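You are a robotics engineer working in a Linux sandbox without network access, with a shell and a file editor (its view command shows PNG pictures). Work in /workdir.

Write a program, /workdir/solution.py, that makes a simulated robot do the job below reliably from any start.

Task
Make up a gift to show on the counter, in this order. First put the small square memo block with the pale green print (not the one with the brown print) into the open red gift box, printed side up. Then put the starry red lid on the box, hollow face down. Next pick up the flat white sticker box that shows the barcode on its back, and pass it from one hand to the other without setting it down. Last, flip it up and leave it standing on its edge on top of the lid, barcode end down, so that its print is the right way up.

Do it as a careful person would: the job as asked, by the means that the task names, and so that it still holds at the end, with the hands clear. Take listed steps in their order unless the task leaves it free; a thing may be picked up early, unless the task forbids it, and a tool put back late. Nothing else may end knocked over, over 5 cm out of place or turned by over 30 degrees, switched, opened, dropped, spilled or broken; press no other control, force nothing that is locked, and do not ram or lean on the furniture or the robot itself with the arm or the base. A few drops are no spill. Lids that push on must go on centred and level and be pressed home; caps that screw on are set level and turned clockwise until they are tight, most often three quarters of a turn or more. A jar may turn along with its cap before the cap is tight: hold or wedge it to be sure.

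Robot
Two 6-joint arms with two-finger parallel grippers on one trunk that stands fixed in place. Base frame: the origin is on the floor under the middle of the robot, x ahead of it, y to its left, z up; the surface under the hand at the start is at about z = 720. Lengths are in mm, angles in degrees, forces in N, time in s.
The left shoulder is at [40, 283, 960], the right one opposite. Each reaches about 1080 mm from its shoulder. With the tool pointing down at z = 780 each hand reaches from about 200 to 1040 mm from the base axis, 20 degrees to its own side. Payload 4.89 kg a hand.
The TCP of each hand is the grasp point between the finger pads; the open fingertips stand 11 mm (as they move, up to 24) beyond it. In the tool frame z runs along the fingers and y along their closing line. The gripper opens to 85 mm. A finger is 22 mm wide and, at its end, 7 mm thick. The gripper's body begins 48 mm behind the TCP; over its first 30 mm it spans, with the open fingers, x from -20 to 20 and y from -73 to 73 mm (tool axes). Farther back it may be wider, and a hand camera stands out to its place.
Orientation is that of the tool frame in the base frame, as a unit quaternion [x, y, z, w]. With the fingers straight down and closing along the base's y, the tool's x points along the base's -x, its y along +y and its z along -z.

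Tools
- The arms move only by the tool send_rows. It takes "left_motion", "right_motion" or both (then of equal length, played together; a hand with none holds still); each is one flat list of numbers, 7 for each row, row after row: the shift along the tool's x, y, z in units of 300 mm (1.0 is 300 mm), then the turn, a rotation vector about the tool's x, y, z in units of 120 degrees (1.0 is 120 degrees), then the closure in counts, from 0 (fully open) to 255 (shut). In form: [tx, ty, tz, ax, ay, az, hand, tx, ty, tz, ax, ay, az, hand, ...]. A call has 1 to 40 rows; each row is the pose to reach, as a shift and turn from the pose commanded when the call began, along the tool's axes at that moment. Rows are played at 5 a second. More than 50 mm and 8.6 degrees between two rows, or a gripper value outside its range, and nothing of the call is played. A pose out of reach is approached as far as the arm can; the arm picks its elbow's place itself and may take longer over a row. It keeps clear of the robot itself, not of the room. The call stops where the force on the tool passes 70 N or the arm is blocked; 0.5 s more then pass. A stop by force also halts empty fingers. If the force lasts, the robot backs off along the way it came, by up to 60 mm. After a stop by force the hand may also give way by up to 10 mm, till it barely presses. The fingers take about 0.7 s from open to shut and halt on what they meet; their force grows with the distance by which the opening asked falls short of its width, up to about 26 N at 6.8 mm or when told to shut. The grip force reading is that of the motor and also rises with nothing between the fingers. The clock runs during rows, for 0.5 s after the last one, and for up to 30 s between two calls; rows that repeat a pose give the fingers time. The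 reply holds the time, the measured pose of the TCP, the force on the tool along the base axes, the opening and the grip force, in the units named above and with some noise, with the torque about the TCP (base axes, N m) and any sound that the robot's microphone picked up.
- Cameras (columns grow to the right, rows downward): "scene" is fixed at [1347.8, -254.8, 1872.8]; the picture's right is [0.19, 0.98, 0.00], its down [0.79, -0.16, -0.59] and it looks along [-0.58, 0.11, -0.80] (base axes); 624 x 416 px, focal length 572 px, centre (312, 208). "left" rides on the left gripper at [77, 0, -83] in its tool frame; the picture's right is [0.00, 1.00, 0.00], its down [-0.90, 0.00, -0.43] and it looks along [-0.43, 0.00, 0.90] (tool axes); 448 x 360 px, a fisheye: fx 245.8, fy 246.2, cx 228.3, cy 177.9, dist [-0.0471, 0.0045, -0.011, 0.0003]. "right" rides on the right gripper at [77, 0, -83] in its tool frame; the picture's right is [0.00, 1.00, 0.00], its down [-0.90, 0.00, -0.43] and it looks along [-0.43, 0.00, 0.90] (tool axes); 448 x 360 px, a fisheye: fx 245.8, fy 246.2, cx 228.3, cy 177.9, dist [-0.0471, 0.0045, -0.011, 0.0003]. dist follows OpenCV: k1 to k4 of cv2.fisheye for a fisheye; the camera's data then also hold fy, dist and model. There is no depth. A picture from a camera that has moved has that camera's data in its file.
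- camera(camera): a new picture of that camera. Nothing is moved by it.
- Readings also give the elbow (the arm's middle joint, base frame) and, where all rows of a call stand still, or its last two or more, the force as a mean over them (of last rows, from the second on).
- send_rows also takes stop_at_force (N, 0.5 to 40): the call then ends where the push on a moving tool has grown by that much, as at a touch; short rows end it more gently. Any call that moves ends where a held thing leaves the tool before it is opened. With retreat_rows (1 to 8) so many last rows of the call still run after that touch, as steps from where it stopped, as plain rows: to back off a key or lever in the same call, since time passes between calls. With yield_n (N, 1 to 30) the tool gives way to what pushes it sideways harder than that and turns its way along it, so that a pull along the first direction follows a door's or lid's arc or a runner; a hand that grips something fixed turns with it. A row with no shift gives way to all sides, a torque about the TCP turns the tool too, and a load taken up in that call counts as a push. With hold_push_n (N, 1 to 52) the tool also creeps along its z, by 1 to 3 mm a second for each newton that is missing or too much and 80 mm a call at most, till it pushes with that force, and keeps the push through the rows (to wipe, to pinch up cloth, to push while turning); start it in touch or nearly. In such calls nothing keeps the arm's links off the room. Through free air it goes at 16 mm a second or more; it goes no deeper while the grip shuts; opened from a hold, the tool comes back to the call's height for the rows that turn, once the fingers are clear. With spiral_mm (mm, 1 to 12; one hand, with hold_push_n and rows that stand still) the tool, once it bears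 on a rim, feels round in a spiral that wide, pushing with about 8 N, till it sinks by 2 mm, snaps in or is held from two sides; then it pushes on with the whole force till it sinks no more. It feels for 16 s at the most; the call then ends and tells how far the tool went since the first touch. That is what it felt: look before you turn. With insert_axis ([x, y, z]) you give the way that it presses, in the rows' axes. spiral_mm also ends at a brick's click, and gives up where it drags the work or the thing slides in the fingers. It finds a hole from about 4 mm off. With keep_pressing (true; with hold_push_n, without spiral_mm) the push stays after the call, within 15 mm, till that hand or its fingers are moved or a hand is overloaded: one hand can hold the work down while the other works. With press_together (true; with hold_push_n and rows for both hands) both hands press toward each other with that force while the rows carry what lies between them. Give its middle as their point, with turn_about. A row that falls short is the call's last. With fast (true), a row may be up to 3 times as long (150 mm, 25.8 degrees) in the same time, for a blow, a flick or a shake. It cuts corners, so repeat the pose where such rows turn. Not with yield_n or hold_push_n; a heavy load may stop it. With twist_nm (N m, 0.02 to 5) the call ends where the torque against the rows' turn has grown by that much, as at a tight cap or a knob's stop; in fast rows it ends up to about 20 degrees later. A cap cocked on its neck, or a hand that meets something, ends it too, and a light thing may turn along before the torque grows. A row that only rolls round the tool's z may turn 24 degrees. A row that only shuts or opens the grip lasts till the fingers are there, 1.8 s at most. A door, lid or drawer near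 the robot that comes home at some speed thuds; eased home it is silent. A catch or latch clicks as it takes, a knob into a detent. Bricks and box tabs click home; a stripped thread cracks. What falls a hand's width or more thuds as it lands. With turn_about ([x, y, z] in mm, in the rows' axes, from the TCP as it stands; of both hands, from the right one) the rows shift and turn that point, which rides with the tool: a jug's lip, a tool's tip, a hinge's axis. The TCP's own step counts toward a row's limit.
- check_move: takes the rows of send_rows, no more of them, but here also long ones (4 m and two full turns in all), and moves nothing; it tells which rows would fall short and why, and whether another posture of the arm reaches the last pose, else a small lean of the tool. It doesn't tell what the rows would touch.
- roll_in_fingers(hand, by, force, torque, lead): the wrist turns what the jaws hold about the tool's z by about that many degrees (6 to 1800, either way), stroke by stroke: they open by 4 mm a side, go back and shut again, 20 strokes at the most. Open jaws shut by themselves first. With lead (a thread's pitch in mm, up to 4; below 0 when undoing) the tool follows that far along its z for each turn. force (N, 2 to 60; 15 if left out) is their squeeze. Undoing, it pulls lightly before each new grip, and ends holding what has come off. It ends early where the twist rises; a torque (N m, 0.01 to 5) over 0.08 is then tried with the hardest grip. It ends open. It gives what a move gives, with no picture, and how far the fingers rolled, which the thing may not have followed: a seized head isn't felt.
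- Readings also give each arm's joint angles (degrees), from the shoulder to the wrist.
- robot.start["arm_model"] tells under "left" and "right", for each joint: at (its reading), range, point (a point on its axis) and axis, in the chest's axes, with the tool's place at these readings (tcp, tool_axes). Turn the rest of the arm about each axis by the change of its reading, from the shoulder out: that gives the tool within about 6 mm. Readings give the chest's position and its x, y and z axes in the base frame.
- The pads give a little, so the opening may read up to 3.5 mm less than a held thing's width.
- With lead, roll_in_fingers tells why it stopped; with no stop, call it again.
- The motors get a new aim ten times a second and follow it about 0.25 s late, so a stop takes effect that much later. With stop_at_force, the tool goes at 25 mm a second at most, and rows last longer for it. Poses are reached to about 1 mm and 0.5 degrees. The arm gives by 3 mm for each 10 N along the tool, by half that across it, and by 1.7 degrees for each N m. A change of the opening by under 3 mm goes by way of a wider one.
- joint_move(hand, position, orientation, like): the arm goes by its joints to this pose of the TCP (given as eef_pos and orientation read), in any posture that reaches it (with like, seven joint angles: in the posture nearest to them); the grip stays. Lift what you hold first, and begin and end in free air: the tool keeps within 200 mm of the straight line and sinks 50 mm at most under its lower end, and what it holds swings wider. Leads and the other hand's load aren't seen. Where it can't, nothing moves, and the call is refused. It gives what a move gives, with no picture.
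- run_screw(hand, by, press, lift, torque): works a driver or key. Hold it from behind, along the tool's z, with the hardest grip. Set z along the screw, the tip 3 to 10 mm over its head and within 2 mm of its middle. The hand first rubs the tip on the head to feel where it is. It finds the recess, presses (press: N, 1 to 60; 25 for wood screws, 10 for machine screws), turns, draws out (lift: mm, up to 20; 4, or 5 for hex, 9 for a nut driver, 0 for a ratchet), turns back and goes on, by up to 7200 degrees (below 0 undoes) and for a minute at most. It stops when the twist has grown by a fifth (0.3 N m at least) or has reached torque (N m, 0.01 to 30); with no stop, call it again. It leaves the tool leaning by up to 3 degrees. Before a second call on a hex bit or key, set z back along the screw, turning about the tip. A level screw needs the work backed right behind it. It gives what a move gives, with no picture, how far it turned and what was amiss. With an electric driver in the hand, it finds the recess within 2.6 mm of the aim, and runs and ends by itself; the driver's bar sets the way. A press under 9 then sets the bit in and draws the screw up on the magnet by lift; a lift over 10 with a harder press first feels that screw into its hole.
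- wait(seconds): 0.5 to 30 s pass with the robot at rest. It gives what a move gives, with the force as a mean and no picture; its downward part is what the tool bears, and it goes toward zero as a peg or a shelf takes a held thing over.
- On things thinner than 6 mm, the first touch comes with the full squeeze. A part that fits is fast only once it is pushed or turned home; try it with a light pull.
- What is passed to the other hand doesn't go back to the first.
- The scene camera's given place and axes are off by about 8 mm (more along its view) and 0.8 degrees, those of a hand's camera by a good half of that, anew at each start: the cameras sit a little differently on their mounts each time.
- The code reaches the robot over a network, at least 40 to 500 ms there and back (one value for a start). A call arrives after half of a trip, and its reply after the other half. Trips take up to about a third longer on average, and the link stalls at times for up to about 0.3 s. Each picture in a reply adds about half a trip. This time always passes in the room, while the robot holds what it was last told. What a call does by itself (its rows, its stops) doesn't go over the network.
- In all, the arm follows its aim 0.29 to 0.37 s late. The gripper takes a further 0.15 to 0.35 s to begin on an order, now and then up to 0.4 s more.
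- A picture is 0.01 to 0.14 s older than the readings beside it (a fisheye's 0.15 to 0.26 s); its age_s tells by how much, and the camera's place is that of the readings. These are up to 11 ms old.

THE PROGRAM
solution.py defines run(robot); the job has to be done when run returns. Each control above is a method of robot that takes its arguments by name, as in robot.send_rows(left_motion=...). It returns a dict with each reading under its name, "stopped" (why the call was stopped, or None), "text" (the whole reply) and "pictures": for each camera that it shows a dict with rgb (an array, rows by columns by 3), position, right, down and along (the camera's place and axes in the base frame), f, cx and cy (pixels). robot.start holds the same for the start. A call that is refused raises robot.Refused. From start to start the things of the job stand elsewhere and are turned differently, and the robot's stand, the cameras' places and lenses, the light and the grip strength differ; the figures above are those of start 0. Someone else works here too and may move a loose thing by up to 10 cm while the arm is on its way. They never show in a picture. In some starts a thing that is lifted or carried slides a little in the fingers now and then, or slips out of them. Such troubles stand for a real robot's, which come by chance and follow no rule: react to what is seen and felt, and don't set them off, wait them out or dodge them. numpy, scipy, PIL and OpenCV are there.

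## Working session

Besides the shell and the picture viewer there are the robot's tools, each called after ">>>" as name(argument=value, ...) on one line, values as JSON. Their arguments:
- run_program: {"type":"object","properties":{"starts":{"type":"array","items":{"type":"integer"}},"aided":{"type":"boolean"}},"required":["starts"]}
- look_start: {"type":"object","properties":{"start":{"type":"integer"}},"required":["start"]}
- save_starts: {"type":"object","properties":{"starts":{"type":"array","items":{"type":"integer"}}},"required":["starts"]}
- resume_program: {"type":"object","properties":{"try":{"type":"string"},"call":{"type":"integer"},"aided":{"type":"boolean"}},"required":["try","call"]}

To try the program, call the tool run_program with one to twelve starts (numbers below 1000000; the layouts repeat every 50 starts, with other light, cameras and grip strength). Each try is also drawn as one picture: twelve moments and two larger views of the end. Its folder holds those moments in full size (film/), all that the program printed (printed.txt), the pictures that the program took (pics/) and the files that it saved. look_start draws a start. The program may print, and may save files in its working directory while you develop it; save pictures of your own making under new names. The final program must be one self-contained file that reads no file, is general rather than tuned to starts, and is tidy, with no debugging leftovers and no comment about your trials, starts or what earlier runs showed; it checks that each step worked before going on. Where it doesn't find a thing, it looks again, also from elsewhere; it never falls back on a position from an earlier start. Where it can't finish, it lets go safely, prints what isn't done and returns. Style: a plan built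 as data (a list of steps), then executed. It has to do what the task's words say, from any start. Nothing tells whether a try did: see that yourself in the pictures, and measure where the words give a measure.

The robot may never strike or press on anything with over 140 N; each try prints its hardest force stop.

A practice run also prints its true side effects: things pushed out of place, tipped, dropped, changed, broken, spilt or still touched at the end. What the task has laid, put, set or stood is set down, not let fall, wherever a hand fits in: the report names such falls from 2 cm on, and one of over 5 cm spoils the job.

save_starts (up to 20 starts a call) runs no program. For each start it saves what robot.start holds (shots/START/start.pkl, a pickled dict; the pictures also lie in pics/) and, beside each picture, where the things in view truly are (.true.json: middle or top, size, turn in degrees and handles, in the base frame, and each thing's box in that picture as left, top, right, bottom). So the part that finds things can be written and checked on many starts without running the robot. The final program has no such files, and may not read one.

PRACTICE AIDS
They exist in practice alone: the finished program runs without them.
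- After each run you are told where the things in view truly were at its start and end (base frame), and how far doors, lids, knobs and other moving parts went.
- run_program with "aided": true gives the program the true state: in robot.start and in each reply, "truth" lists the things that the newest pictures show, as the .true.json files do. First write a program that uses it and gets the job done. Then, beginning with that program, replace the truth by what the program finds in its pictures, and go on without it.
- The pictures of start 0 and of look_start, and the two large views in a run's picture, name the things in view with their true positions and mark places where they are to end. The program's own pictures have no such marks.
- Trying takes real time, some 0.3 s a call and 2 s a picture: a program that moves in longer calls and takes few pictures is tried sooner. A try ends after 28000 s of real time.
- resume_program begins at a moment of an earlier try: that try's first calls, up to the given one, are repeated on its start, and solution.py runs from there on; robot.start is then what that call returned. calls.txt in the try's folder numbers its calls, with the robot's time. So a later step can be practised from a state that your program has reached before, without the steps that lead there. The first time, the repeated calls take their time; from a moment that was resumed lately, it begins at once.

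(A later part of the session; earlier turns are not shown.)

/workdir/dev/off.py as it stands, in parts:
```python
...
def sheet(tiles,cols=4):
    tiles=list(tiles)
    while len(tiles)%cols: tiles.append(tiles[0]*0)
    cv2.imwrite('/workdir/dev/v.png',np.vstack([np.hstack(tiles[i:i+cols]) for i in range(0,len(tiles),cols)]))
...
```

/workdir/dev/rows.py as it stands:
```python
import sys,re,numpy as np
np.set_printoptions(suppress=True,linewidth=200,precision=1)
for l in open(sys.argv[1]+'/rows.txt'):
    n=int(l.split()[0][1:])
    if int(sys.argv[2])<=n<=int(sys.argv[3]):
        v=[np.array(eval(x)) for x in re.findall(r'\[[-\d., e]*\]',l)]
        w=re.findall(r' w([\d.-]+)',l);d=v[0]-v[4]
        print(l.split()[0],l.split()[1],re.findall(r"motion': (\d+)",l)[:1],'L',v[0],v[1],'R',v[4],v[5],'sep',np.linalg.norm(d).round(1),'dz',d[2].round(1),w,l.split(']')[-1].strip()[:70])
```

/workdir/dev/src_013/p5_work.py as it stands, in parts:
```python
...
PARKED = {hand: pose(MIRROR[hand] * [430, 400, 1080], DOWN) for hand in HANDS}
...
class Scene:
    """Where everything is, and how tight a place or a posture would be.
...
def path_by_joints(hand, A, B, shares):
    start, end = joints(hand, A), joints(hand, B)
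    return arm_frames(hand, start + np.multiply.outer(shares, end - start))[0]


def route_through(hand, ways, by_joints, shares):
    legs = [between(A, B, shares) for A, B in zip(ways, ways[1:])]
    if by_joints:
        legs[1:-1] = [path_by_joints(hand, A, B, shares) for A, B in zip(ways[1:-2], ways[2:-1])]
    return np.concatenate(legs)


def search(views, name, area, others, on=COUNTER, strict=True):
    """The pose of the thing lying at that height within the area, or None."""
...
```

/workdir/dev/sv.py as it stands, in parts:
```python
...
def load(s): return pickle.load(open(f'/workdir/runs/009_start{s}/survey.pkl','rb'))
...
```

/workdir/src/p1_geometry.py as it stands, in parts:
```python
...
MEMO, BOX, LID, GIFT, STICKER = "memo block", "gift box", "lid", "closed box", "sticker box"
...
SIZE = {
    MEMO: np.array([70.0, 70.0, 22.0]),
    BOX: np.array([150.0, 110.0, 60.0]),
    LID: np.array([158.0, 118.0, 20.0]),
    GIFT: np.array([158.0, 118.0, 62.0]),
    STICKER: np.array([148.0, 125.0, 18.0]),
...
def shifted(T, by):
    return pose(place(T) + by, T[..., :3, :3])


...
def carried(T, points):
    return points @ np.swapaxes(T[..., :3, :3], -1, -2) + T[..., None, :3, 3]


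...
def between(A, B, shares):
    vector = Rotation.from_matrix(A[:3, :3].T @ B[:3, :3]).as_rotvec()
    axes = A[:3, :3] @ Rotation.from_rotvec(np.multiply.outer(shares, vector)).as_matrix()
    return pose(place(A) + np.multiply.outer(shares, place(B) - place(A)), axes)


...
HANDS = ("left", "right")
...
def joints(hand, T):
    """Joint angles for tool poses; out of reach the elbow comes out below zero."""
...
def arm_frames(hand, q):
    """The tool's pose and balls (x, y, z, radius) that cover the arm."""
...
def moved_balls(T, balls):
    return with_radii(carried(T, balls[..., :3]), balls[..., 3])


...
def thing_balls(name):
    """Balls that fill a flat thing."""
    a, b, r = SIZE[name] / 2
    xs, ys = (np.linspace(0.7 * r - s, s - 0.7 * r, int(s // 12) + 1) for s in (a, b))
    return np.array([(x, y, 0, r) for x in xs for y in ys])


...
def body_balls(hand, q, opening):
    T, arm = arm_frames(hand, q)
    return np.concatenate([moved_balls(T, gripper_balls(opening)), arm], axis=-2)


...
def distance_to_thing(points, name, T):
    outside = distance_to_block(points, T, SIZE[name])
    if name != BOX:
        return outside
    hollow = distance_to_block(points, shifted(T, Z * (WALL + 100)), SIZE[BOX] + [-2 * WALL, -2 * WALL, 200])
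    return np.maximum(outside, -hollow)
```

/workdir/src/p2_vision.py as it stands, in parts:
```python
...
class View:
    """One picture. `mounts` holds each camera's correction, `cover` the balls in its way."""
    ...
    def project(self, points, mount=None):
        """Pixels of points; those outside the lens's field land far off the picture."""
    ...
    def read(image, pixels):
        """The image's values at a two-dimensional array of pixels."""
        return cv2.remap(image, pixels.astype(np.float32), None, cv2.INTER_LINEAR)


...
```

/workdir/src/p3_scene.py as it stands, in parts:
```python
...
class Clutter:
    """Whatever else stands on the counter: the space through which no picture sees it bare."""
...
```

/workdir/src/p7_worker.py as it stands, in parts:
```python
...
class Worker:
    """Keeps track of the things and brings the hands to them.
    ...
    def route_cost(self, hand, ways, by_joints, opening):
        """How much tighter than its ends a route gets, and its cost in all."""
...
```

```bash
cd /workdir; cat > dev/sm.py <<'E'
import sys,re,glob,numpy as np
for d in sys.argv[1:]:
    print('==',d);last={};out=[]
    for l in open(d+'/log.txt'):
        p=l.split();n=p[1] if len(p)>1 else ''
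        if 'truth' in l:
            for m in re.finditer(r'([a-z ]+) \[([-\d., ]+)\] (\S+) (\S+?)(;|$)',l.split(p[4],1)[1]):
                c=np.array(eval(m[2]));k=m[1].strip()
                if k in last and np.linalg.norm(c-last[k])>5 and c[2]<745 and last[k][2]<745 or k in last and k.endswith('gift box') and np.linalg.norm(c-last[k])>4: out.append(f'{n} MOVED {k} {(c-last[k]).round().tolist()} y{m[3]} t{m[4]}')
                last[k]=c
        elif re.search(r'!!|STOP|SOUND|Traceback|Error',l): out.append(n+' '+re.sub(r'[\[{].*[\]}]','',' '.join(p[3:]))[:110])
        elif re.search(r' (squeezed|in hand|rim|lay|proud|follow|stands) ',l):
            t=re.sub(r'(?<=\d)\.0\b','',' '.join(p[3:])).replace(', ',' ').replace('-0 ','0 ')
            if p[3] in('rim','lay'): t=' '.join(t.split()[:4])
            if p[3]=='stands': t=t.split('[fit')[0]
            if p[3]=='squeezed': t='sq '+' '.join(re.findall(r'\[(-?[\d.]+ -?[\d.]+)',t))
            out.append(t.replace('fit',''))
        elif 'easiest' in l and 'Move' in l: m=re.search(r'Move\(([\d.]+),(\w+),(\w\w\w)',l);out.append(f'<{m[3]} {m[2]} {m[1][:-1]}>')
    print(' | '.join(out))
E
python dev/sm.py runs/015*
```

```text
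== runs/015_start1
#24 MOVED memo block [252.0, -168.0, 0.0] y-86.0 t0 | #25 MOVED memo block [-252.0, 168.0, 0.0] y-81.0 t0 | #25 MOVED memo block [252.0, -168.0, 0.0] y-86.0 t0 | #28 MOVED memo block [-252.0, 168.0, 0.0] y-81.0 t0 | <mem put 0.8> | #31 MOVED memo block [252.0, -168.0, 0.0] y-86.0 t0 | #32 MOVED memo block [-252.0, 168.0, 0.0] y-81.0 t0 | #32 MOVED memo block [252.0, -168.0, 0.0] y-86.0 t0 | #56 MOVED memo block [200.0, -294.0, -4.0] y-86.0 t0 | <lid put 1.2> | #61 MOVED memo block [-200.0, 294.0, 4.0] y-98.0 t0 | #61 MOVED memo block [200.0, -294.0, -4.0] y-86.0 t0 | #62 MOVED memo block [-200.0, 294.0, 4.0] y-98.0 t0 | #62 MOVED memo block [200.0, -294.0, -4.0] y-86.0 t0 | #63 MOVED memo block [-200.0, 294.0, 4.0] y-98.0 t0 | #63 MOVED memo block [200.0, -294.0, -4.0] y-86.0 t0 | #67 MOVED memo block [-200.0, 294.0, 4.0] y-98.0 t0 | #67 MOVED memo block [200.0, -294.0, -4.0] y-86.0 t0 | #68 MOVED memo block [-200.0, 294.0, 4.0] y-98.0 t0 | #68 MOVED memo block [200.0, -294.0, -4.0] y-86.0 t0 | sq 1.5 1 0.9 -2 | #91 MOVED memo block [-200.0, 294.0, 4.0] y-98.0 t0 | in hand [0 0 0 0 0 -0] (s=0.70,f=18,n=88) [-0.7 0.1 1.2 -1.2 -0.6 0.2] (s=0.92,f=30,n=88) | #94 MOVED memo block [200.0, -294.0, -4.0] y-86.0 t0 | rim [-0.1 -0.1 -0.3 | lay [-0.1 -0.4 0.4 | lay [0.3 -1 6.6 | <clo press 0.1> | proud -2.07 | #122 STOP stopped in row 5 (left hand): the held thing left the tool; the commanded pose is now the measured one | <sti slide 4.6> | #138 MOVED sticker box [-60.0, 81.0, 0.0] y-91.0 t90 | <sti pinch 0.8> | <sti pass 1.1> | follow [-0.2 0.4 0 0 0 -0.1] (s=1.00,f=36,n=75) | <sti pass 1.1> | <sti put 0.0> | follow [-0.6 0 0 0 0 -0.1] (s=0.81,f=30,n=85) | stands [-0.4 0.3 -1 0.4 -0.2 0.2] (s=0.85,f=72,n=188) 
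== runs/015_start10
<mem put 0.7> | #31 MOVED memo block [320.0, -164.0, 0.0] y-86.0 t0 | #32 MOVED memo block [-320.0, 164.0, 0.0] y117.0 t0 | #32 MOVED memo block [320.0, -164.0, 0.0] y-86.0 t0 | #35 !! feel_way  -> a hand met something on its way | <mem put 0.7> | #40 MOVED memo block [-384.0, 116.0, 0.0] y116.0 t0 | #40 MOVED memo block [384.0, -116.0, 0.0] y-86.0 t0 | #41 MOVED memo block [-384.0, 116.0, 0.0] y116.0 t0 | #41 MOVED memo block [384.0, -116.0, 0.0] y-86.0 t0 | <mem put 0.7> | #44 MOVED memo block [-384.0, 116.0, 0.0] y116.0 t0 | #44 MOVED memo block [384.0, -116.0, 0.0] y-86.0 t0 | #45 MOVED memo block [-384.0, 116.0, 0.0] y116.0 t0 | #45 MOVED memo block [384.0, -116.0, 0.0] y-86.0 t0 | <lid slide 8.2> | #73 MOVED memo block [215.0, -361.0, -4.0] y-86.0 t0 | #74 MOVED memo block [-215.0, 361.0, 4.0] y138.0 t0 | #74 MOVED memo block [215.0, -361.0, -4.0] y-86.0 t0 | #79 MOVED memo block [-215.0, 361.0, 4.0] y138.0 t0 | #79 MOVED memo block [215.0, -361.0, -4.0] y-86.0 t0 | #84 MOVED memo block [-215.0, 361.0, 4.0] y138.0 t0 | #84 MOVED ift box lid [-39.0, 69.0, 0.0] y126.0 t0 | #84 MOVED memo block [215.0, -361.0, -4.0] y-86.0 t0 | #85 MOVED memo block [-215.0, 361.0, 4.0] y138.0 t0 | #85 MOVED memo block [215.0, -361.0, -4.0] y-86.0 t0 | #88 MOVED memo block [-215.0, 361.0, 4.0] y138.0 t0 | <lid shift 5.9> | #97 MOVED memo block [215.0, -361.0, -4.0] y-86.0 t0 | #98 MOVED memo block [-215.0, 361.0, 4.0] y138.0 t0 | #98 MOVED memo block [215.0, -361.0, -4.0] y-86.0 t0 | #99 MOVED memo block [-215.0, 361.0, 4.0] y138.0 t0 | #99 MOVED memo block [215.0, -361.0, -4.0] y-86.0 t0 | #103 MOVED memo block [-215.0, 361.0, 4.0] y138.0 t0 | #103 MOVED memo block [215.0, -361.0, -4.0] y-86.0 t0 | #104 MOVED memo block [-215.0, 361.0, 4.0] y138.0 t0 | #104 MOVED memo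 block [215.0, -361.0, -4.0] y-86.0 t0 | sq -1 -3.7 -0.1 -0.6 | lay [0.2 0 2.3 | lay [-2.4 0.3 16.9 | #129 MOVED memo block [-215.0, 361.0, 4.0] y138.0 t0 | #129 MOVED ift box lid [35.0, 69.0, 0.0] y-175.0 t0 | <lid put 1.1> | #138 MOVED memo block [215.0, -361.0, -4.0] y-86.0 t0 | #139 MOVED memo block [-215.0, 361.0, 4.0] y138.0 t0 | #139 MOVED memo block [215.0, -361.0, -4.0] y-86.0 t0 | #140 MOVED memo block [-215.0, 361.0, 4.0] y138.0 t0 | #140 MOVED memo block [215.0, -361.0, -4.0] y-86.0 t0 | #144 MOVED memo block [-215.0, 361.0, 4.0] y138.0 t0 | #144 MOVED memo block [215.0, -361.0, -4.0] y-86.0 t0 | #145 MOVED memo block [-215.0, 361.0, 4.0] y138.0 t0 | #145 MOVED memo block [215.0, -361.0, -4.0] y-86.0 t0 | sq -1 -1 -1 2.2 | #165 MOVED memo block [-215.0, 361.0, 4.0] y138.0 t0 | #165 MOVED memo block [215.0, -361.0, -4.0] y-86.0 t0 | #166 MOVED memo block [-215.0, 361.0, 4.0] y138.0 t0 | #166 MOVED memo block [215.0, -361.0, -4.0] y-86.0 t0 | in hand [-0.1 0 0 0 0 -0] (s=0.70,f=11,n=80) [0.5 -1.7 0.8 0.4 0.3 -0.4] (s=0.97,f=30,n=79) | #168 MOVED memo block [-215.0, 361.0, 4.0] y138.0 t0 | #168 MOVED memo block [215.0, -361.0, -4.0] y-86.0 t0 | rim [-0.4 -0.4 0.1 | lay [0.2 -0.7 3.2 | lay [0.2 0.1 12.2 | #184 MOVED memo block [-215.0, 361.0, 4.0] y139.0 t0 | #184 MOVED memo block [215.0, -361.0, -4.0] y-86.0 t0 | <clo press 0.1> | proud -2.27 | #196 STOP stopped in row 5 (left hand): the held thing left the tool; the commanded pose is now the measured one | <sti slide 4.2> | #212 MOVED sticker box [-61.0, 160.0, 0.0] y-97.0 t90 | <sti pinch 0.0> | <sti pass 1.0> | follow [-1 -0.3 0 0 0 0.1] (s=0.73,f=26,n=78) | <sti pass 1.0> | <sti put 0.0> | follow [1.8 -14.8 0 0 0 -4.9] (s=0.60,f=16,n=78) | stands [4.9 -5.5 -1.3 -0.6 -0.2 -0.4] (s=0.94,f=74,n=188) 
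== runs/015_start3
<mem put 0.8> | <lid slide 4.2> | #61 MOVED memo block [360.0, -259.0, -4.0] y-86.0 t0 | #62 MOVED memo block [-360.0, 259.0, 4.0] y160.0 t0 | #62 MOVED memo block [360.0, -259.0, -4.0] y-86.0 t0 | #67 MOVED memo block [-360.0, 259.0, 4.0] y160.0 t0 | #67 MOVED memo block [360.0, -259.0, -4.0] y-86.0 t0 | #72 MOVED memo block [-360.0, 259.0, 4.0] y160.0 t0 | #72 MOVED ift box lid [-67.0, -41.0, 0.0] y21.0 t0 | #72 MOVED memo block [360.0, -259.0, -4.0] y-86.0 t0 | #73 MOVED memo block [-360.0, 259.0, 4.0] y160.0 t0 | #73 MOVED memo block [360.0, -259.0, -4.0] y-86.0 t0 | #76 MOVED memo block [-360.0, 259.0, 4.0] y160.0 t0 | <lid put 1.0> | #85 MOVED memo block [360.0, -259.0, -4.0] y-86.0 t0 | #86 MOVED memo block [-360.0, 259.0, 4.0] y160.0 t0 | #86 MOVED memo block [360.0, -259.0, -4.0] y-86.0 t0 | #87 MOVED memo block [-360.0, 259.0, 4.0] y160.0 t0 | #87 MOVED memo block [360.0, -259.0, -4.0] y-86.0 t0 | #91 MOVED memo block [-360.0, 259.0, 4.0] y160.0 t0 | #91 MOVED memo block [360.0, -259.0, -4.0] y-86.0 t0 | #92 MOVED memo block [-360.0, 259.0, 4.0] y160.0 t0 | #92 MOVED memo block [360.0, -259.0, -4.0] y-86.0 t0 | sq 1.5 0.7 1.3 -1.9 | #108 MOVED memo block [-360.0, 259.0, 4.0] y160.0 t0 | in hand [-1 0 0 0 0 -0] (s=0.56,f=9,n=82) [-2 1.3 1.3 -0.4 -0.5 -0.5] (s=1.00,f=30,n=79) | rim [0.3 -0.1 -0.3 | lay [0 -0.3 2 | lay [-1 0.2 12.1 | <clo press 0.0> | proud -1.87 | <sti slide 3.7> | #154 MOVED sticker box [-59.0, 39.0, 0.0] y-90.0 t90 | <sti pinch 0.2> | <sti pass 1.0> | #171 MOVED memo block [360.0, -259.0, -4.0] y-86.0 t0 | follow [-1.6 -0.1 0 0 0 0.2] (s=1.00,f=34,n=77) | <sti pass 1.0> | <sti put 0.0> | follow [-0.5 0.8 0 0 0 -0.6] (s=0.77,f=26,n=84) | stands [-0.3 -0.3 -0.2 -0.4 0.1 0.3] (s=0.85,f=70,n=188) 
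== runs/015_start4
#24 MOVED memo block [310.0, -335.0, 0.0] y-86.0 t0 | #25 MOVED memo block [-310.0, 335.0, 0.0] y-70.0 t0 | #25 MOVED memo block [310.0, -335.0, 0.0] y-86.0 t0 | #28 MOVED memo block [-310.0, 335.0, 0.0] y-70.0 t0 | <mem put 0.6> | #49 MOVED memo block [-368.0, 97.0, 4.0] y36.0 t0 | #56 MOVED memo block [368.0, -97.0, -4.0] y-86.0 t0 | <lid put 1.0> | #61 MOVED memo block [-368.0, 97.0, 4.0] y36.0 t0 | #61 MOVED memo block [368.0, -97.0, -4.0] y-86.0 t0 | #62 MOVED memo block [-368.0, 97.0, 4.0] y36.0 t0 | #62 MOVED memo block [368.0, -97.0, -4.0] y-86.0 t0 | #63 MOVED memo block [-368.0, 97.0, 4.0] y36.0 t0 | #63 MOVED memo block [368.0, -97.0, -4.0] y-86.0 t0 | #67 MOVED memo block [-368.0, 97.0, 4.0] y36.0 t0 | #67 MOVED memo block [368.0, -97.0, -4.0] y-86.0 t0 | #68 MOVED memo block [-368.0, 97.0, 4.0] y36.0 t0 | #68 MOVED memo block [368.0, -97.0, -4.0] y-86.0 t0 | sq 1.7 -3 -1.5 -1 | #86 MOVED memo block [-368.0, 97.0, 4.0] y36.0 t0 | #86 MOVED memo block [368.0, -97.0, -4.0] y-86.0 t0 | #87 MOVED memo block [-368.0, 97.0, 4.0] y36.0 t0 | #87 MOVED memo block [368.0, -97.0, -4.0] y-86.0 t0 | in hand [0 -0.8 0 0 0 -0] (s=0.84,f=17,n=87) [0 -0.5 0.4 -0.6 0.7 0.3] (s=0.94,f=20,n=87) | #89 MOVED memo block [-368.0, 97.0, 4.0] y36.0 t0 | #89 MOVED memo block [368.0, -97.0, -4.0] y-86.0 t0 | rim [0.2 0 -0.2 | lay [-0.4 0.9 2.5 | lay [-0.5 1.5 12.3 | <clo press 0.0> | proud -1.97 | #117 STOP stopped in row 5 (right hand): the held thing left the tool; the commanded pose is now the measured one | <sti slide 4.6> | #134 MOVED sticker box [-59.0, 79.0, 0.0] y-91.0 t90 | <sti pinch 0.8> | <sti pass 1.0> | follow [-0.8 0.3 0 0 0 1] (s=1.00,f=37,n=76) | <sti pass 1.0> | <sti put 0.0> | follow [-1.4 1.6 0 0 0 -0.3] (s=0.83,f=27,n=83) | stands [-0.3 -0.6 -1.1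 -0.1 0 0.3] (s=0.79,f=78,n=242) 
== runs/015_start5
<mem put 0.7> | #31 MOVED memo block [208.0, -172.0, 0.0] y-86.0 t0 | #32 MOVED memo block [-208.0, 172.0, 0.0] y-110.0 t0 | #32 MOVED memo block [208.0, -172.0, 0.0] y-86.0 t0 | #52 MOVED memo block [433.0, -168.0, -4.0] y-86.0 t0 | #56 MOVED memo block [-433.0, 168.0, 4.0] y-87.0 t0 | <lid put 1.0> | #61 MOVED memo block [433.0, -168.0, -4.0] y-86.0 t0 | #62 MOVED memo block [-433.0, 168.0, 4.0] y-87.0 t0 | #62 MOVED memo block [433.0, -168.0, -4.0] y-86.0 t0 | #63 MOVED memo block [-433.0, 168.0, 4.0] y-87.0 t0 | #63 MOVED memo block [433.0, -168.0, -4.0] y-86.0 t0 | #67 MOVED memo block [-433.0, 168.0, 4.0] y-87.0 t0 | #67 MOVED memo block [433.0, -168.0, -4.0] y-86.0 t0 | #68 MOVED memo block [-433.0, 168.0, 4.0] y-87.0 t0 | sq -2.1 -2.1 -0.7 0.8 | in hand [0.5 0 0 0 0 -0] (s=0.97,f=34,n=90) [0.5 -0.1 0 0.2 0 -0.1] (s=0.97,f=34,n=90) | rim [0.3 0.1 0.1 | lay [0.1 0.3 3 | lay [-1.6 0.8 12.5 | #106 MOVED memo block [433.0, -167.0, -4.0] y-86.0 t0 | #107 MOVED memo block [-433.0, 167.0, 4.0] y-87.0 t0 | #107 MOVED memo block [433.0, -167.0, -4.0] y-86.0 t0 | <clo press 0.0> | proud -1.77 | #118 STOP stopped in row 5 (left hand): the held thing left the tool; the commanded pose is now the measured one | <sti slide 4.0> | #134 MOVED sticker box [-64.0, 83.0, 0.0] y-91.0 t90 | <sti pinch 0.2> | <sti pass 1.0> | follow [-1.7 0 0 0 0 0.1] (s=1.00,f=34,n=77) | <sti pass 1.0> | <sti put 0.0> | follow [1.1 1.5 0 0 0 -0.4] (s=0.89,f=29,n=85) | stands [-0.1 -0.4 -0.4 -0.7 0.2 -0.3] (s=0.91,f=93,n=235) 
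== runs/015_start7
#24 MOVED memo block [325.0, -99.0, 0.0] y-86.0 t0 | #25 MOVED memo block [-325.0, 99.0, 0.0] y-134.0 t0 | #25 MOVED memo block [325.0, -99.0, 0.0] y-86.0 t0 | #28 MOVED memo block [-325.0, 99.0, 0.0] y-134.0 t0 | <mem put 0.6> | #31 MOVED memo block [325.0, -99.0, 0.0] y-86.0 t0 | #32 MOVED memo block [-325.0, 99.0, 0.0] y-134.0 t0 | #32 MOVED memo block [325.0, -99.0, 0.0] y-86.0 t0 | #35 !! feel_way  -> a hand met something on its way | <mem put 0.6> | #41 MOVED memo block [-337.0, 155.0, 0.0] y-137.0 t0 | #41 MOVED memo block [337.0, -155.0, 0.0] y-86.0 t0 | #42 MOVED memo block [-337.0, 155.0, 0.0] y-137.0 t0 | #42 MOVED memo block [337.0, -155.0, 0.0] y-86.0 t0 | <mem put 0.6> | #45 MOVED memo block [-337.0, 155.0, 0.0] y-137.0 t0 | #45 MOVED memo block [337.0, -155.0, 0.0] y-86.0 t0 | #46 MOVED memo block [-337.0, 155.0, 0.0] y-137.0 t0 | #46 MOVED memo block [337.0, -155.0, 0.0] y-86.0 t0 | <lid put 1.0> | #76 MOVED memo block [467.0, -181.0, -4.0] y-86.0 t0 | #77 MOVED memo block [-467.0, 181.0, 4.0] y12.0 t0 | #77 MOVED memo block [467.0, -181.0, -4.0] y-86.0 t0 | #78 MOVED memo block [-467.0, 181.0, 4.0] y12.0 t0 | #78 MOVED memo block [467.0, -181.0, -4.0] y-86.0 t0 | #82 MOVED memo block [-467.0, 181.0, 4.0] y12.0 t0 | sq 0.2 1.3 0 -1.6 | #104 MOVED memo block [467.0, -181.0, -4.0] y-86.0 t0 | in hand [1.1 0 0 0 0 -0] (s=0.67,f=16,n=90) [-0.1 1.8 1 -1.2 -1.3 -0.1] (s=0.91,f=33,n=88) | rim [0 0.2 0.2 | lay [-0.2 -0.1 1 | lay [-1 -0.5 8.7 | <clo press 0.0> | proud -2.47 | #134 STOP stopped in row 4 (right hand): the held thing left the tool; the commanded pose is now the measured one | <sti slide 4.7> | #151 MOVED sticker box [-61.0, 76.0, 0.0] y-97.0 t90 | <sti pinch 1.2> | <sti pass 1.1> | #168 MOVED ed gift box [6.0, -2.0, 0.0] y96.0 t0 |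 follow [-1.2 0.8 0 0 0 0.2] (s=1.00,f=37,n=75) | <sti pass 1.2> | <sti put 0.0> | <sti put 0.0> | follow [0.9 0.1 0 0 0 -0.2] (s=0.85,f=29,n=85) | stands [-1 0 -0.7 -0.6 0.2 -0.3] (s=0.85,f=95,n=255) 
== runs/015_start8
#24 MOVED memo block [132.0, -147.0, 0.0] y-86.0 t0 | #25 MOVED memo block [-132.0, 147.0, 0.0] y100.0 t0 | #25 MOVED memo block [132.0, -147.0, 0.0] y-86.0 t0 | #28 MOVED memo block [-132.0, 147.0, 0.0] y100.0 t0 | <mem put 0.8> | #31 MOVED memo block [132.0, -147.0, 0.0] y-86.0 t0 | #32 MOVED memo block [-132.0, 147.0, 0.0] y100.0 t0 | #32 MOVED memo block [132.0, -147.0, 0.0] y-86.0 t0 | #48 MOVED memo block [-351.0, 73.0, 4.0] y95.0 t0 | #48 MOVED memo block [351.0, -73.0, -4.0] y-86.0 t0 | #51 MOVED memo block [-351.0, 73.0, 4.0] y95.0 t0 | #51 MOVED memo block [351.0, -73.0, -4.0] y-86.0 t0 | #55 MOVED memo block [-351.0, 73.0, 4.0] y95.0 t0 | #55 MOVED memo block [351.0, -73.0, -4.0] y-86.0 t0 | <lid put 1.0> | #60 MOVED memo block [-351.0, 73.0, 4.0] y95.0 t0 | #65 !! feel_way  -> a hand met something on its way | #73 MOVED ift box lid [18.0, -67.0, 0.0] y-64.0 t0 | #73 MOVED memo block [351.0, -73.0, -4.0] y-86.0 t0 | #77 MOVED memo block [-351.0, 73.0, 4.0] y95.0 t0 | #77 MOVED memo block [351.0, -73.0, -4.0] y-86.0 t0 | <lid put 2.1> | #82 MOVED memo block [-351.0, 73.0, 4.0] y95.0 t0 | #88 MOVED memo block [351.0, -73.0, -4.0] y-86.0 t0 | #92 MOVED memo block [-351.0, 73.0, 4.0] y95.0 t0 | #92 MOVED memo block [351.0, -73.0, -4.0] y-86.0 t0 | <lid put 1.7> | #97 MOVED memo block [-351.0, 73.0, 4.0] y95.0 t0 | sq -1.8 -0.3 -1.4 0.3 | #124 MOVED memo block [351.0, -73.0, -4.0] y-86.0 t0 | #125 MOVED memo block [-351.0, 73.0, 4.0] y95.0 t0 | #125 MOVED memo block [351.0, -73.0, -4.0] y-86.0 t0 | in hand [0 0 0 0 0 -0] (s=0.61,f=13,n=118) [0 7.5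 7.3 -18.9 1.2 0.6] (s=0.90,f=17,n=109) | rim [0 -0.3 0.2 | lay [-0.7 0.5 1.8 | lay [-1.1 -0.3 9.2 | <clo press 0.1> | proud -2.37 | #155 STOP stopped in row 5 (left hand): the held thing left the tool; the commanded pose is now the measured one | <sti slide 4.4> | #171 MOVED sticker box [-57.0, 39.0, 0.0] y-90.0 t90 | <sti pinch 0.9> | <sti pass 1.1> | follow [-0.3 -0.4 0 0 0 0.2] (s=0.87,f=28,n=76) | <sti pass 1.1> | <sti put 0.0> | follow [4.4 3.8 0 0 0 0.3] (s=0.84,f=29,n=86) | stands [0.2 0.2 -0.6 -0.4 0 0.1] (s=0.86,f=92,n=233) 
== runs/015_start9
#24 MOVED memo block [270.0, -79.0, 0.0] y-86.0 t0 | #25 MOVED memo block [-270.0, 79.0, 0.0] y40.0 t0 | #25 MOVED memo block [270.0, -79.0, 0.0] y-86.0 t0 | #28 MOVED memo block [-270.0, 79.0, 0.0] y40.0 t0 | <mem put 0.6> | #31 MOVED memo block [270.0, -79.0, 0.0] y-86.0 t0 | #32 MOVED memo block [-270.0, 79.0, 0.0] y40.0 t0 | #32 MOVED memo block [270.0, -79.0, 0.0] y-86.0 t0 | <lid put 1.1> | #66 !! feel_way  -> a hand met something on its way | #74 MOVED ift box lid [29.0, -92.0, 0.0] y171.0 t0 | <lid put 2.2> | #83 MOVED memo block [449.0, -277.0, -4.0] y-86.0 t0 | #84 MOVED memo block [-449.0, 277.0, 4.0] y112.0 t0 | #84 MOVED memo block [449.0, -277.0, -4.0] y-86.0 t0 | #89 MOVED memo block [-449.0, 277.0, 4.0] y112.0 t0 | <lid slide 4.6> | #108 MOVED ift box lid [1.0, 129.0, 0.0] y171.0 t0 | #108 MOVED memo block [449.0, -277.0, -4.0] y-86.0 t0 | #109 MOVED memo block [-449.0, 277.0, 4.0] y112.0 t0 | #109 MOVED memo block [449.0, -277.0, -4.0] y-86.0 t0 | #112 MOVED memo block [-449.0, 277.0, 4.0] y112.0 t0 | <lid put 1.8> | #121 MOVED memo block [449.0, -277.0, -4.0] y-86.0 t0 | #122 MOVED memo block [-449.0, 277.0, 4.0] y112.0 t0 | #122 MOVED memo block [449.0, -277.0, -4.0] y-86.0 t0 | sq -1 -1.8 -2.5 1.1 | #151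 MOVED memo block [-449.0, 277.0, 4.0] y112.0 t0 | in hand [-0.2 0 0 0 0 -0] (s=0.78,f=30,n=104) [-0.2 -2 0.5 -0.2 0.1 0.2] (s=0.96,f=49,n=104) | rim [-0.4 -0.1 -0.4 | lay [-0.4 -0.6 5.2 | <clo press 0.1> | proud -1.87 | #179 STOP stopped in row 5 (left hand): the held thing left the tool; the commanded pose is now the measured one | <sti slide 4.8> | #195 MOVED sticker box [-66.0, 80.0, 0.0] y-90.0 t90 | <sti pinch 0.9> | <sti pass 1.1> | #212 MOVED memo block [449.0, -277.0, -4.0] y-86.0 t0 | follow [0.3 0 0 0 0 0.1] (s=1.00,f=38,n=77) | <sti pass 1.1> | <sti put 0.0> | follow [-1.4 0.6 0 0 0 -0.5] (s=1.00,f=31,n=85) | stands [0.4 0.3 -1.1 0.3 0.2 0.1] (s=0.91,f=72,n=182) 
```

```bash
cd /workdir; export OMP_NUM_THREADS=1; sed -i "s/c=np.array(eval(m\[2\]));k=m\[1\].strip()/c=np.array(eval(m[2]));k=m[1].strip()\n                if 'memo' in k and m[3]=='-86.0' and c[0]>1020: continue/; s/elif re.search(r'!!|STOP/elif 'STOP' in l and out and out[-1].startswith('proud'): pass\n        elif re.search(r'!!|STOP/" dev/sm.py; sed -n '/#150 /,/#169 /p' runs/015_start7/log.txt | grep -v -E "locate|find_lost|glance" | sed 's/; memo block[^;]*//g; s/; ift box lid[^;]*//' | cut -c1-260
```

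```text
(no output)
```

View /workdir/runs/015_start7/film.png

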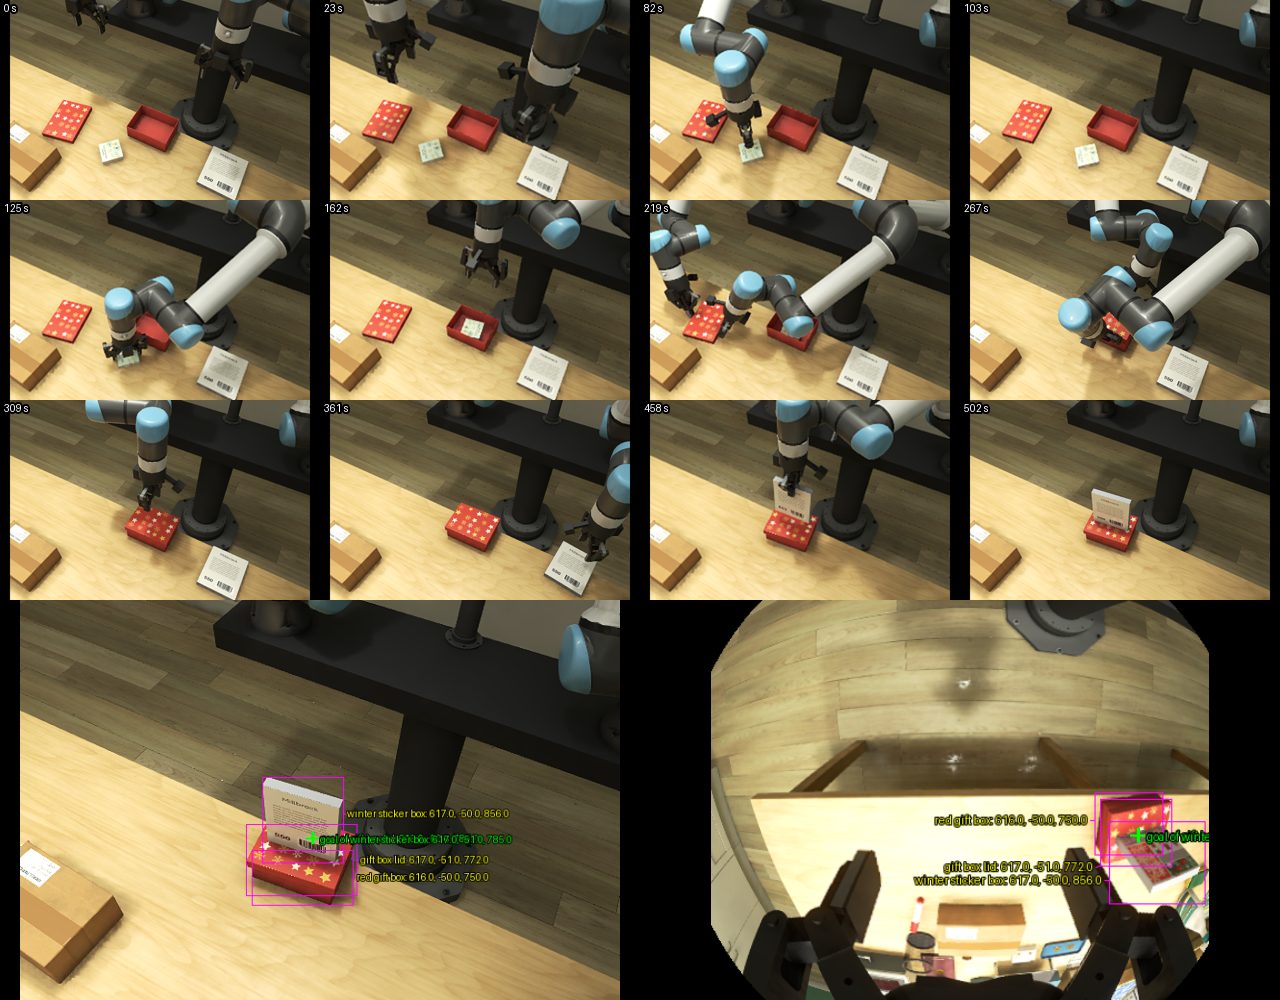

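```bash
cd /workdir; export OMP_NUM_THREADS=1; awk '{n=substr($2,2)+0} n>=151 && n<=169' runs/015_start7/log.txt | grep -v -E "locate|find_lost|glance" | sed -E 's/memo block \[[^;]*;//g; s/ift box lid[^;]*;//; s/sticker box \[[^;]*0$//' | cut -c1-200; python dev/rows.py runs/015_start7 153 166 | cut -c1-150
```

```text
 360.3 #151 r684    truth left  ed gift box [610.0, -48.0, 750.0] 92.0 0; 
 360.3 #152 r686    truth scene  ed gift box [610.0, -48.0, 750.0] 92.0 0; 
 360.3 #152 r686 slide  Move(4.74,slide,sticker box,{'left': ('[[0.0, 0.0, 28.0] h-60.0 z[0.0, 0.0, -1.0]]', 60.0)},[[579.0, 309.6, 729.0] h0.1 z[0.0, 0.0, 1.0]]) -> None
 360.3 #152 r688 easiest take the sticker box -> Move(1.23,pinch,sticker box,{'right': ('[[-42.0, -53.5, 0.0] h-45.0 z[0.71, 0.71, 0.0]]', 44.0)},[[578.0, 306.6, 729.0] h-7.0 z[0.0, 0.0, 1.0]])
 368.3 #153 r696 travel  left [[430.0, 400.0, 1080.0] h180.0 z[0.0, 0.0, -1.0]] 85.00 -> None
 375.8 #154 r705 travel  right [[478.6, 218.6, 729.0] h-52.0 z[0.79, 0.62, 0.0]] 44.00 -> None
 380.4 #155 r711 travel  left [[605.0, 260.0, 963.8] h120.0 z[-0.09, 0.15, -0.98]] 85.00 -> None
 381.9 #157 r714    truth left  ed gift box [610.0, -48.0, 750.0] 92.0 0; 
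 381.9 #158 r716    truth scene  ed gift box [610.0, -48.0, 750.0] 92.0 0; 
 387.5 #159 r721 travel  left [[430.0, 400.0, 1080.0] h180.0 z[0.0, 0.0, -1.0]] 85.00 -> None
 392.8 #161 r726 feel_way  {right:[[531.4, 257.0, 729.0] h-52.0 z[0.79, 0.62, 0.0]]} -> None
 396.0 #163 r730 grasp  right sticker box [[579.6, 305.0, 729.0] h-7.0 z[0.0, 0.0, 1.0]] -> None
 398.7 #164 r734 ===== pass the sticker box to the other hand {closed box:[[608.9, -49.0, 751.0] h-88.1 z[0.0, 0.0, 1.0]]}
 398.7 #164 r738 easiest pass the sticker box -> Move(1.19,pass,sticker box,{'right': ('[[-41.7, -53.8, 0.3] h-45.4 z[0.71, 0.7, -0.01]]', 44.0), 'left': ('[[-59.0, 0.0, 0.0] h90.0 z[1.0, -0.0, 0.0]]'
 409.7 #165 r754 travel  right [[730.5, -140.7, 930.3] h-105.4 z[0.96, -0.27, -0.01]] -> None
 414.7 #166 r762 travel  left [[775.8, -18.8, 1132.9] h-80.0 z[0.09, -0.49, -0.87]] 85.00 -> None
 416.2 #168 r767    truth left  ed gift box [616.0, -50.0, 750.0] 96.0 0; sticker box [799.0, -147.0, 930.0] -150.0 90; memo block [1078.0, -230.0, 731.0] -86.0 0
 416.2 #168 r767 follow [-1.2, 0.8, 0.0, -0.0, 0.0, 0.2] fit(s=1.00,f=37,n=75)
 416.2 #168 r767 follow_load  right [left] -> True
 416.2 #168 r768 easiest pass the sticker box -> Move(1.20,pass,sticker box,{'right': ('[[-40.7, -54.4, 0.3] h-45.6 z[0.71, 0.7, -0.01]]', 44.0), 'left': ('[[-59.0, 0.0, 0.0] h90.0 z[1.0, -0.0, 0.0]]'
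 427.9 #169 r785 travel  left [[736.0, -39.4, 930.8] h30.3 z[0.5, -0.86, -0.0]] 44.00 -> None
#153 368.3 ['18'] L [ 430.3  399.3 1080.3] [-0.4 -0.2 -0.1] R [ 429.1 -401.4 1079.6] [-0.2  0.2  0.4] sep 800.7 dz 0.7 ['85.3', '85.3'] 
#154 375.8 ['28'] L [ 430.4  399.1 1080.5] [0.2 0.1 0.1] R [480.5 218.3 728.4] [ 0.1 -0.2  0. ] sep 399.0 dz 352.1 ['85.3', '44.0'] 
#155 380.4 ['11'] L [605.8 259.  963.6] [-0.1 -0.1  0.3] R [480.6 218.2 728.6] [ 0.4  0.  -0.4] sep 269.4 dz 235.0 ['85.3', '44.0'] 
#156 381.9 [] L [605.6 259.2 963.7] [ 0.4 -0.5 -0.1] R [480.6 218.2 728.5] [-0.4 -0.3 -0.3] sep 269.5 dz 235.2 ['85.3', '44.0'] 
#159 387.5 ['11'] L [ 430.   399.9 1080. ] [-0.1  0.5  0.1] R [480.5 218.4 728.5] [-1.  -0.6  0.2] sep 398.8 dz 351.5 ['85.3', '44.0'] 
#160 389.1 ['3'] L [ 430.   399.8 1080.1] [ 0.6  0.8 -0.7] R [487.1 222.7 728.6] [0.1 0.  0.3] sep 397.7 dz 351.5 ['85.3', '44.0'] 
#161 392.8 ['14'] L [ 430.   399.8 1080.1] [0.7 0.2 2.1] R [531.4 256.9 729.2] [0.7 0.1 0.1] sep 392.2 dz 350.9 ['85.3', '44.0'] 
#162 394.6 ['1'] L [ 430.   399.8 1080.1] [ 0.6  0.2 -1.2] R [531.6 256.7 729.2] [-0.4  0.6  0.4] sep 392.3 dz 350.9 ['85.3', '17.7'] 
#163 396.0 ['2'] L [ 430.   399.8 1080.1] [0.2 0.4 1. ] R [531.6 256.7 729.3] [0.  0.2 0.4] sep 392.3 dz 350.8 ['85.3', '17.7'] 
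#164 398.7 ['8'] L [ 430.   399.8 1080.1] [ 0.8 -0.2 -0.2] R [531.3 257.4 780. ] [-0.4  0.1 -0.8] sep 347.3 dz 300.1 ['85.3', '17.7'] 
#165 409.7 ['24'] L [ 430.1  399.8 1080.1] [-0.1  0.   0.3] R [ 731.  -138.7  931. ] [-0.6 -0.4 -0.4] sep 634.6 dz 149.1 ['85.3', '17.7'] 
#166 414.7 ['16'] L [ 777.8  -17.6 1130.9] [ 0.3 -1.2  0.5] R [ 731.  -139.   930.6] [ 0.  -0.3 -0.4] sep 238.8 dz 200.3 ['85.3', '17.7'] 
```

```bash
cd /workdir; export OMP_NUM_THREADS=1 OPENBLAS_NUM_THREADS=1; cat >> dev/off.py <<'E'
def pics(run):
    f=open(f'/workdir/runs/{run}/pics.pkl','rb');out={}
    while True:
        try: t=pickle.load(f)
        except EOFError: return out
        out[t[0]]=dict(zip('n cam pic truth time mounts tools loads things'.split(),t))
def run_scene(run):
    things,edge,origin,field=pickle.load(open(f'/workdir/runs/{run}/scene.pkl','rb'));C=Clutter.__new__(Clutter);C.origin,C.field=origin,np.float32(field)
    return Scene(things,edge,C)
def view_of(p,loads=True):
    cover=[body_balls(h,joints(h,T),w) for h,(T,w) in p['tools'].items()]
    if loads: cover+=[moved_balls(p['tools'][h][0]@s,thing_balls(n)) for h,(n,s) in p['loads'].items()]
    return View(p['cam'],p['pic'],p['mounts'],np.concatenate(cover))
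def qs(run,n):
    l=[l for l in open(f'/workdir/runs/{run}/rows.txt') if l.startswith(f'#{n} ')][0]
    return {h:np.delete(np.array(eval(x)),2) for h,x in zip(HANDS,re.findall(r' q(\[.*?\])',l))}
def overlay(v,name,T,col=(0,255,0),im=None,scale=2):
    im=cv2.resize(np.uint8(v.rgb[...,::-1]*(0.6+0.4*v.clear[...,None])),None,fx=scale,fy=scale) if im is None else im
    c=np.array(list(product((-.5,.5),repeat=3)))*SIZE[name]
    for a in c:
        for b in c:
            if (a!=b).sum()==1: cv2.polylines(im,[np.int32((v.project(carried(T,np.linspace(a,b,12)))+.5)*scale)],False,col,1)
    return im
E
cat > /tmp/a.py <<'E'
exec(open('/workdir/dev/off.py').read())
np.set_printoptions(suppress=True,linewidth=200,precision=1)
r='015_start7';P=pics(r);S=run_scene(r);G=P[158]['things'][GIFT]
for n in (154,161,164,165):
    q=qs(r,n)['right'];B=body_balls('right',q,44.);d=distance_to_thing(B[:,:3],GIFT,G)-B[:,3];print(n,q,d.argmin()-37,d.min(),B[d.argmin()])
A,Bp=(arm_frames('right',qs(r,n)['right'])[0] for n in (164,165))
for nm,route in (('lin',between(A,Bp,np.linspace(0,1,40))),('jnt',path_by_joints('right',A,Bp,np.linspace(0,1,40))),('lin80',route_through('right',[A,shifted(A,80*Z),Bp,Bp],0,np.linspace(0,1,20))),('jnt80',route_through('right',[A,shifted(A,80*Z),Bp,Bp],1,np.linspace(0,1,20)))):
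    B=body_balls('right',joints('right',route),np.full(len(route),44.));d=distance_to_thing(B[...,:3],GIFT,G)-B[...,3];i=np.unravel_index(d.argmin(),d.shape);print(nm,i[0],i[1]-37,d.min(),B[i])
S.things={GIFT:G};W=Worker(type('R',(),{'start':{}}));W.scene=S;W.loads=P[168]['loads'];W.arms.tool=lambda h:A if h=='right' else PARKED['left'];W.arms.opening=lambda h:18. if h=='right' else 85.
o=[]
for first,last,bj,via in product((0,80,180,300),(0,80,180,300),(0,1),(0,1)):
    ways=[A,shifted(A,first*Z),*[PARKED['right']]*via,shifted(Bp,last*Z),Bp];o.append((*W.route_cost('right',ways,bj,18.),first,last,bj,via,ways))
for x in sorted(o,key=lambda x:x[1])[:3]:
    route=route_through('right',x[-1],x[4],np.linspace(0,1,60));B=body_balls('right',joints('right',route),np.full(len(route),18.));d=distance_to_thing(B[...,:3],GIFT,G)-B[...,3];i=np.unravel_index(d.argmin(),d.shape);print(np.array(x[:-1]),i[0],i[1]-37,d.min(),B[i])
E
python /tmp/a.py
```

```text
154 [ 50.4  83.8  81.2 255.3 102.4 -90.1] -1 99.42141447582715 [454.2 102.8 728.1  20. ]
161 [ 49.   86.1  70.2 245.9 101.  -89.9] 15 81.39545127810811 [426.8   1.9 681.2  46. ]
164 [ 49.3  79.6  75.5 244.7 101.7 -89.8] 17 57.7650184113554 [451.6  12.3 681.2  46. ]
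165 [ 24.3  58.5  94.5 242.7 129.5 -89.4] 19 15.419060928525866 [ 517.8 -120.8  832.8   46. ]
lin 28 17 0.8683038694827943 [ 512.  -151.9  789.9   46. ]
jnt 26 17 -33.22524991860897 [ 540.1 -130.4  784.6   46. ]
lin80 33 17 9.290782425809269 [ 507.3 -144.7  810.    46. ]
jnt80 32 17 -14.370494415704083 [ 533.4 -124.6  807.2   46. ]
[ 0.   2.4 80.   0.   0.   0. ] 101 17 9.168775672525442 [ 508.8 -147.   810.8   46. ]
[  0.    2.8 180.    0.    0.    0. ] 119 19 15.419060928525802 [ 517.8 -120.8  832.8   46. ]
[ 0.   3.2 80.  80.   0.   0. ] 179 19 15.419060928525802 [ 517.8 -120.8  832.8   46. ]
```

```bash
cd /workdir; export OMP_NUM_THREADS=1 OPENBLAS_NUM_THREADS=1; awk '{n=substr($2,2)+0} n>=226' runs/015_start10/log.txt | grep -E "truth|follow |travel|touch" | sed -E 's/memo block \[[^;]*;?//g; s/ift box lid[^;]*;//' | cut -c1-170; cat > /tmp/a.py <<'E'
exec(open('/workdir/dev/off.py').read())
P=pics('015_start10');T=[]
for n in sorted(P):
    p=P[n]
    if p['loads'] and p['cam']!='scene' and list(p['loads'].values())[0][0]==STICKER:
        (h,(nm,s)),=p['loads'].items();v=view_of(p,False);T.append(overlay(v,STICKER,p['tools'][h][0]@s,scale=1.3));print(n)
sheet([T[0],T[-1]],2)
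E
python /tmp/a.py
```

```text
 609.5 #226 r1023 travel  right [[795.6, -90.7, 929.8] h135.3 z[0.7, 0.71, -0.0]] -> None
 616.7 #227 r1036 travel  left [[726.8, -95.4, 1130.1] h20.0 z[0.47, 0.17, -0.87]] 85.00 -> None
 618.3 #229 r1041    truth left  ed gift box [914.0, 81.0, 750.0] 48.0 0; sticker box [849.0, -49.0, 927.0] -105.0 90; 
 618.3 #229 r1041 follow [-1.0, -0.3, -0.0, 0.0, -0.0, 0.1] fit(s=0.73,f=26,n=78)
 628.6 #230 r1058 travel  left [[745.9, 10.3, 928.9] h-135.0 z[0.71, -0.71, -0.01]] 44.00 -> None
 647.7 #236 r1092 travel  right [[430.0, -400.0, 1080.0] h180.0 z[0.0, 0.0, -1.0]] 85.00 -> None
 662.5 #238 r1118 travel  left [[914.5, 81.1, 960.0] h33.4 z[0.42, 0.27, -0.86]] -> None
 667.9 #239 r1128 travel  right [[884.7, -86.2, 1040.4] h-100.0 z[0.12, 0.7, -0.71]] 85.00 -> None
 669.4 #241 r1133    truth right  ed gift box [914.0, 81.0, 750.0] 48.0 0; sticker box [917.0, 83.0, 899.0] 34.0 5
 669.4 #242 r1135    truth scene  ed gift box [914.0, 81.0, 750.0] 48.0 0; sticker box [917.0, 83.0, 899.0] 34.0 5
 672.4 #244 r1140    truth right  ed gift box [914.0, 81.0, 750.0] 48.0 0; sticker box [917.0, 83.0, 898.0] 34.0 5
 672.4 #244 r1140 follow [1.8, -14.8, 0.0, 0.0, 0.0, -4.9] fit(s=0.60,f=16,n=78)
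 679.8 #247 r1152 touch_down  left [[914.5, 81.1, 915.0] h33.4 z[0.42, 0.27, -0.86]] 20 -> None
 691.2 #250 r1165 travel  left [[430.0, 400.0, 1080.0] h180.0 z[0.0, 0.0, -1.0]] 85.00 -> None
 692.7 #252 r1169    truth left  ed gift box [914.0, 81.0, 750.0] 48.0 0; sticker box [919.0, 83.0, 856.0] 33.0 0; 
 692.7 #253 r1171    truth right  ed gift box [914.0, 81.0, 750.0] 48.0 0; sticker box [919.0, 83.0, 856.0] 33.0 0; 
 692.7 #254 r1173    truth scene  ed gift box [914.0, 81.0, 750.0] 48.0 0; sticker box [919.0, 83.0, 856.0] 33.0 0; 
 700.5 #255 r1180 travel  right [[430.0, -400.0, 1080.0] h180.0 z[0.0, 0.0, -1.0]] 85.00 -> None
229
241
244
```

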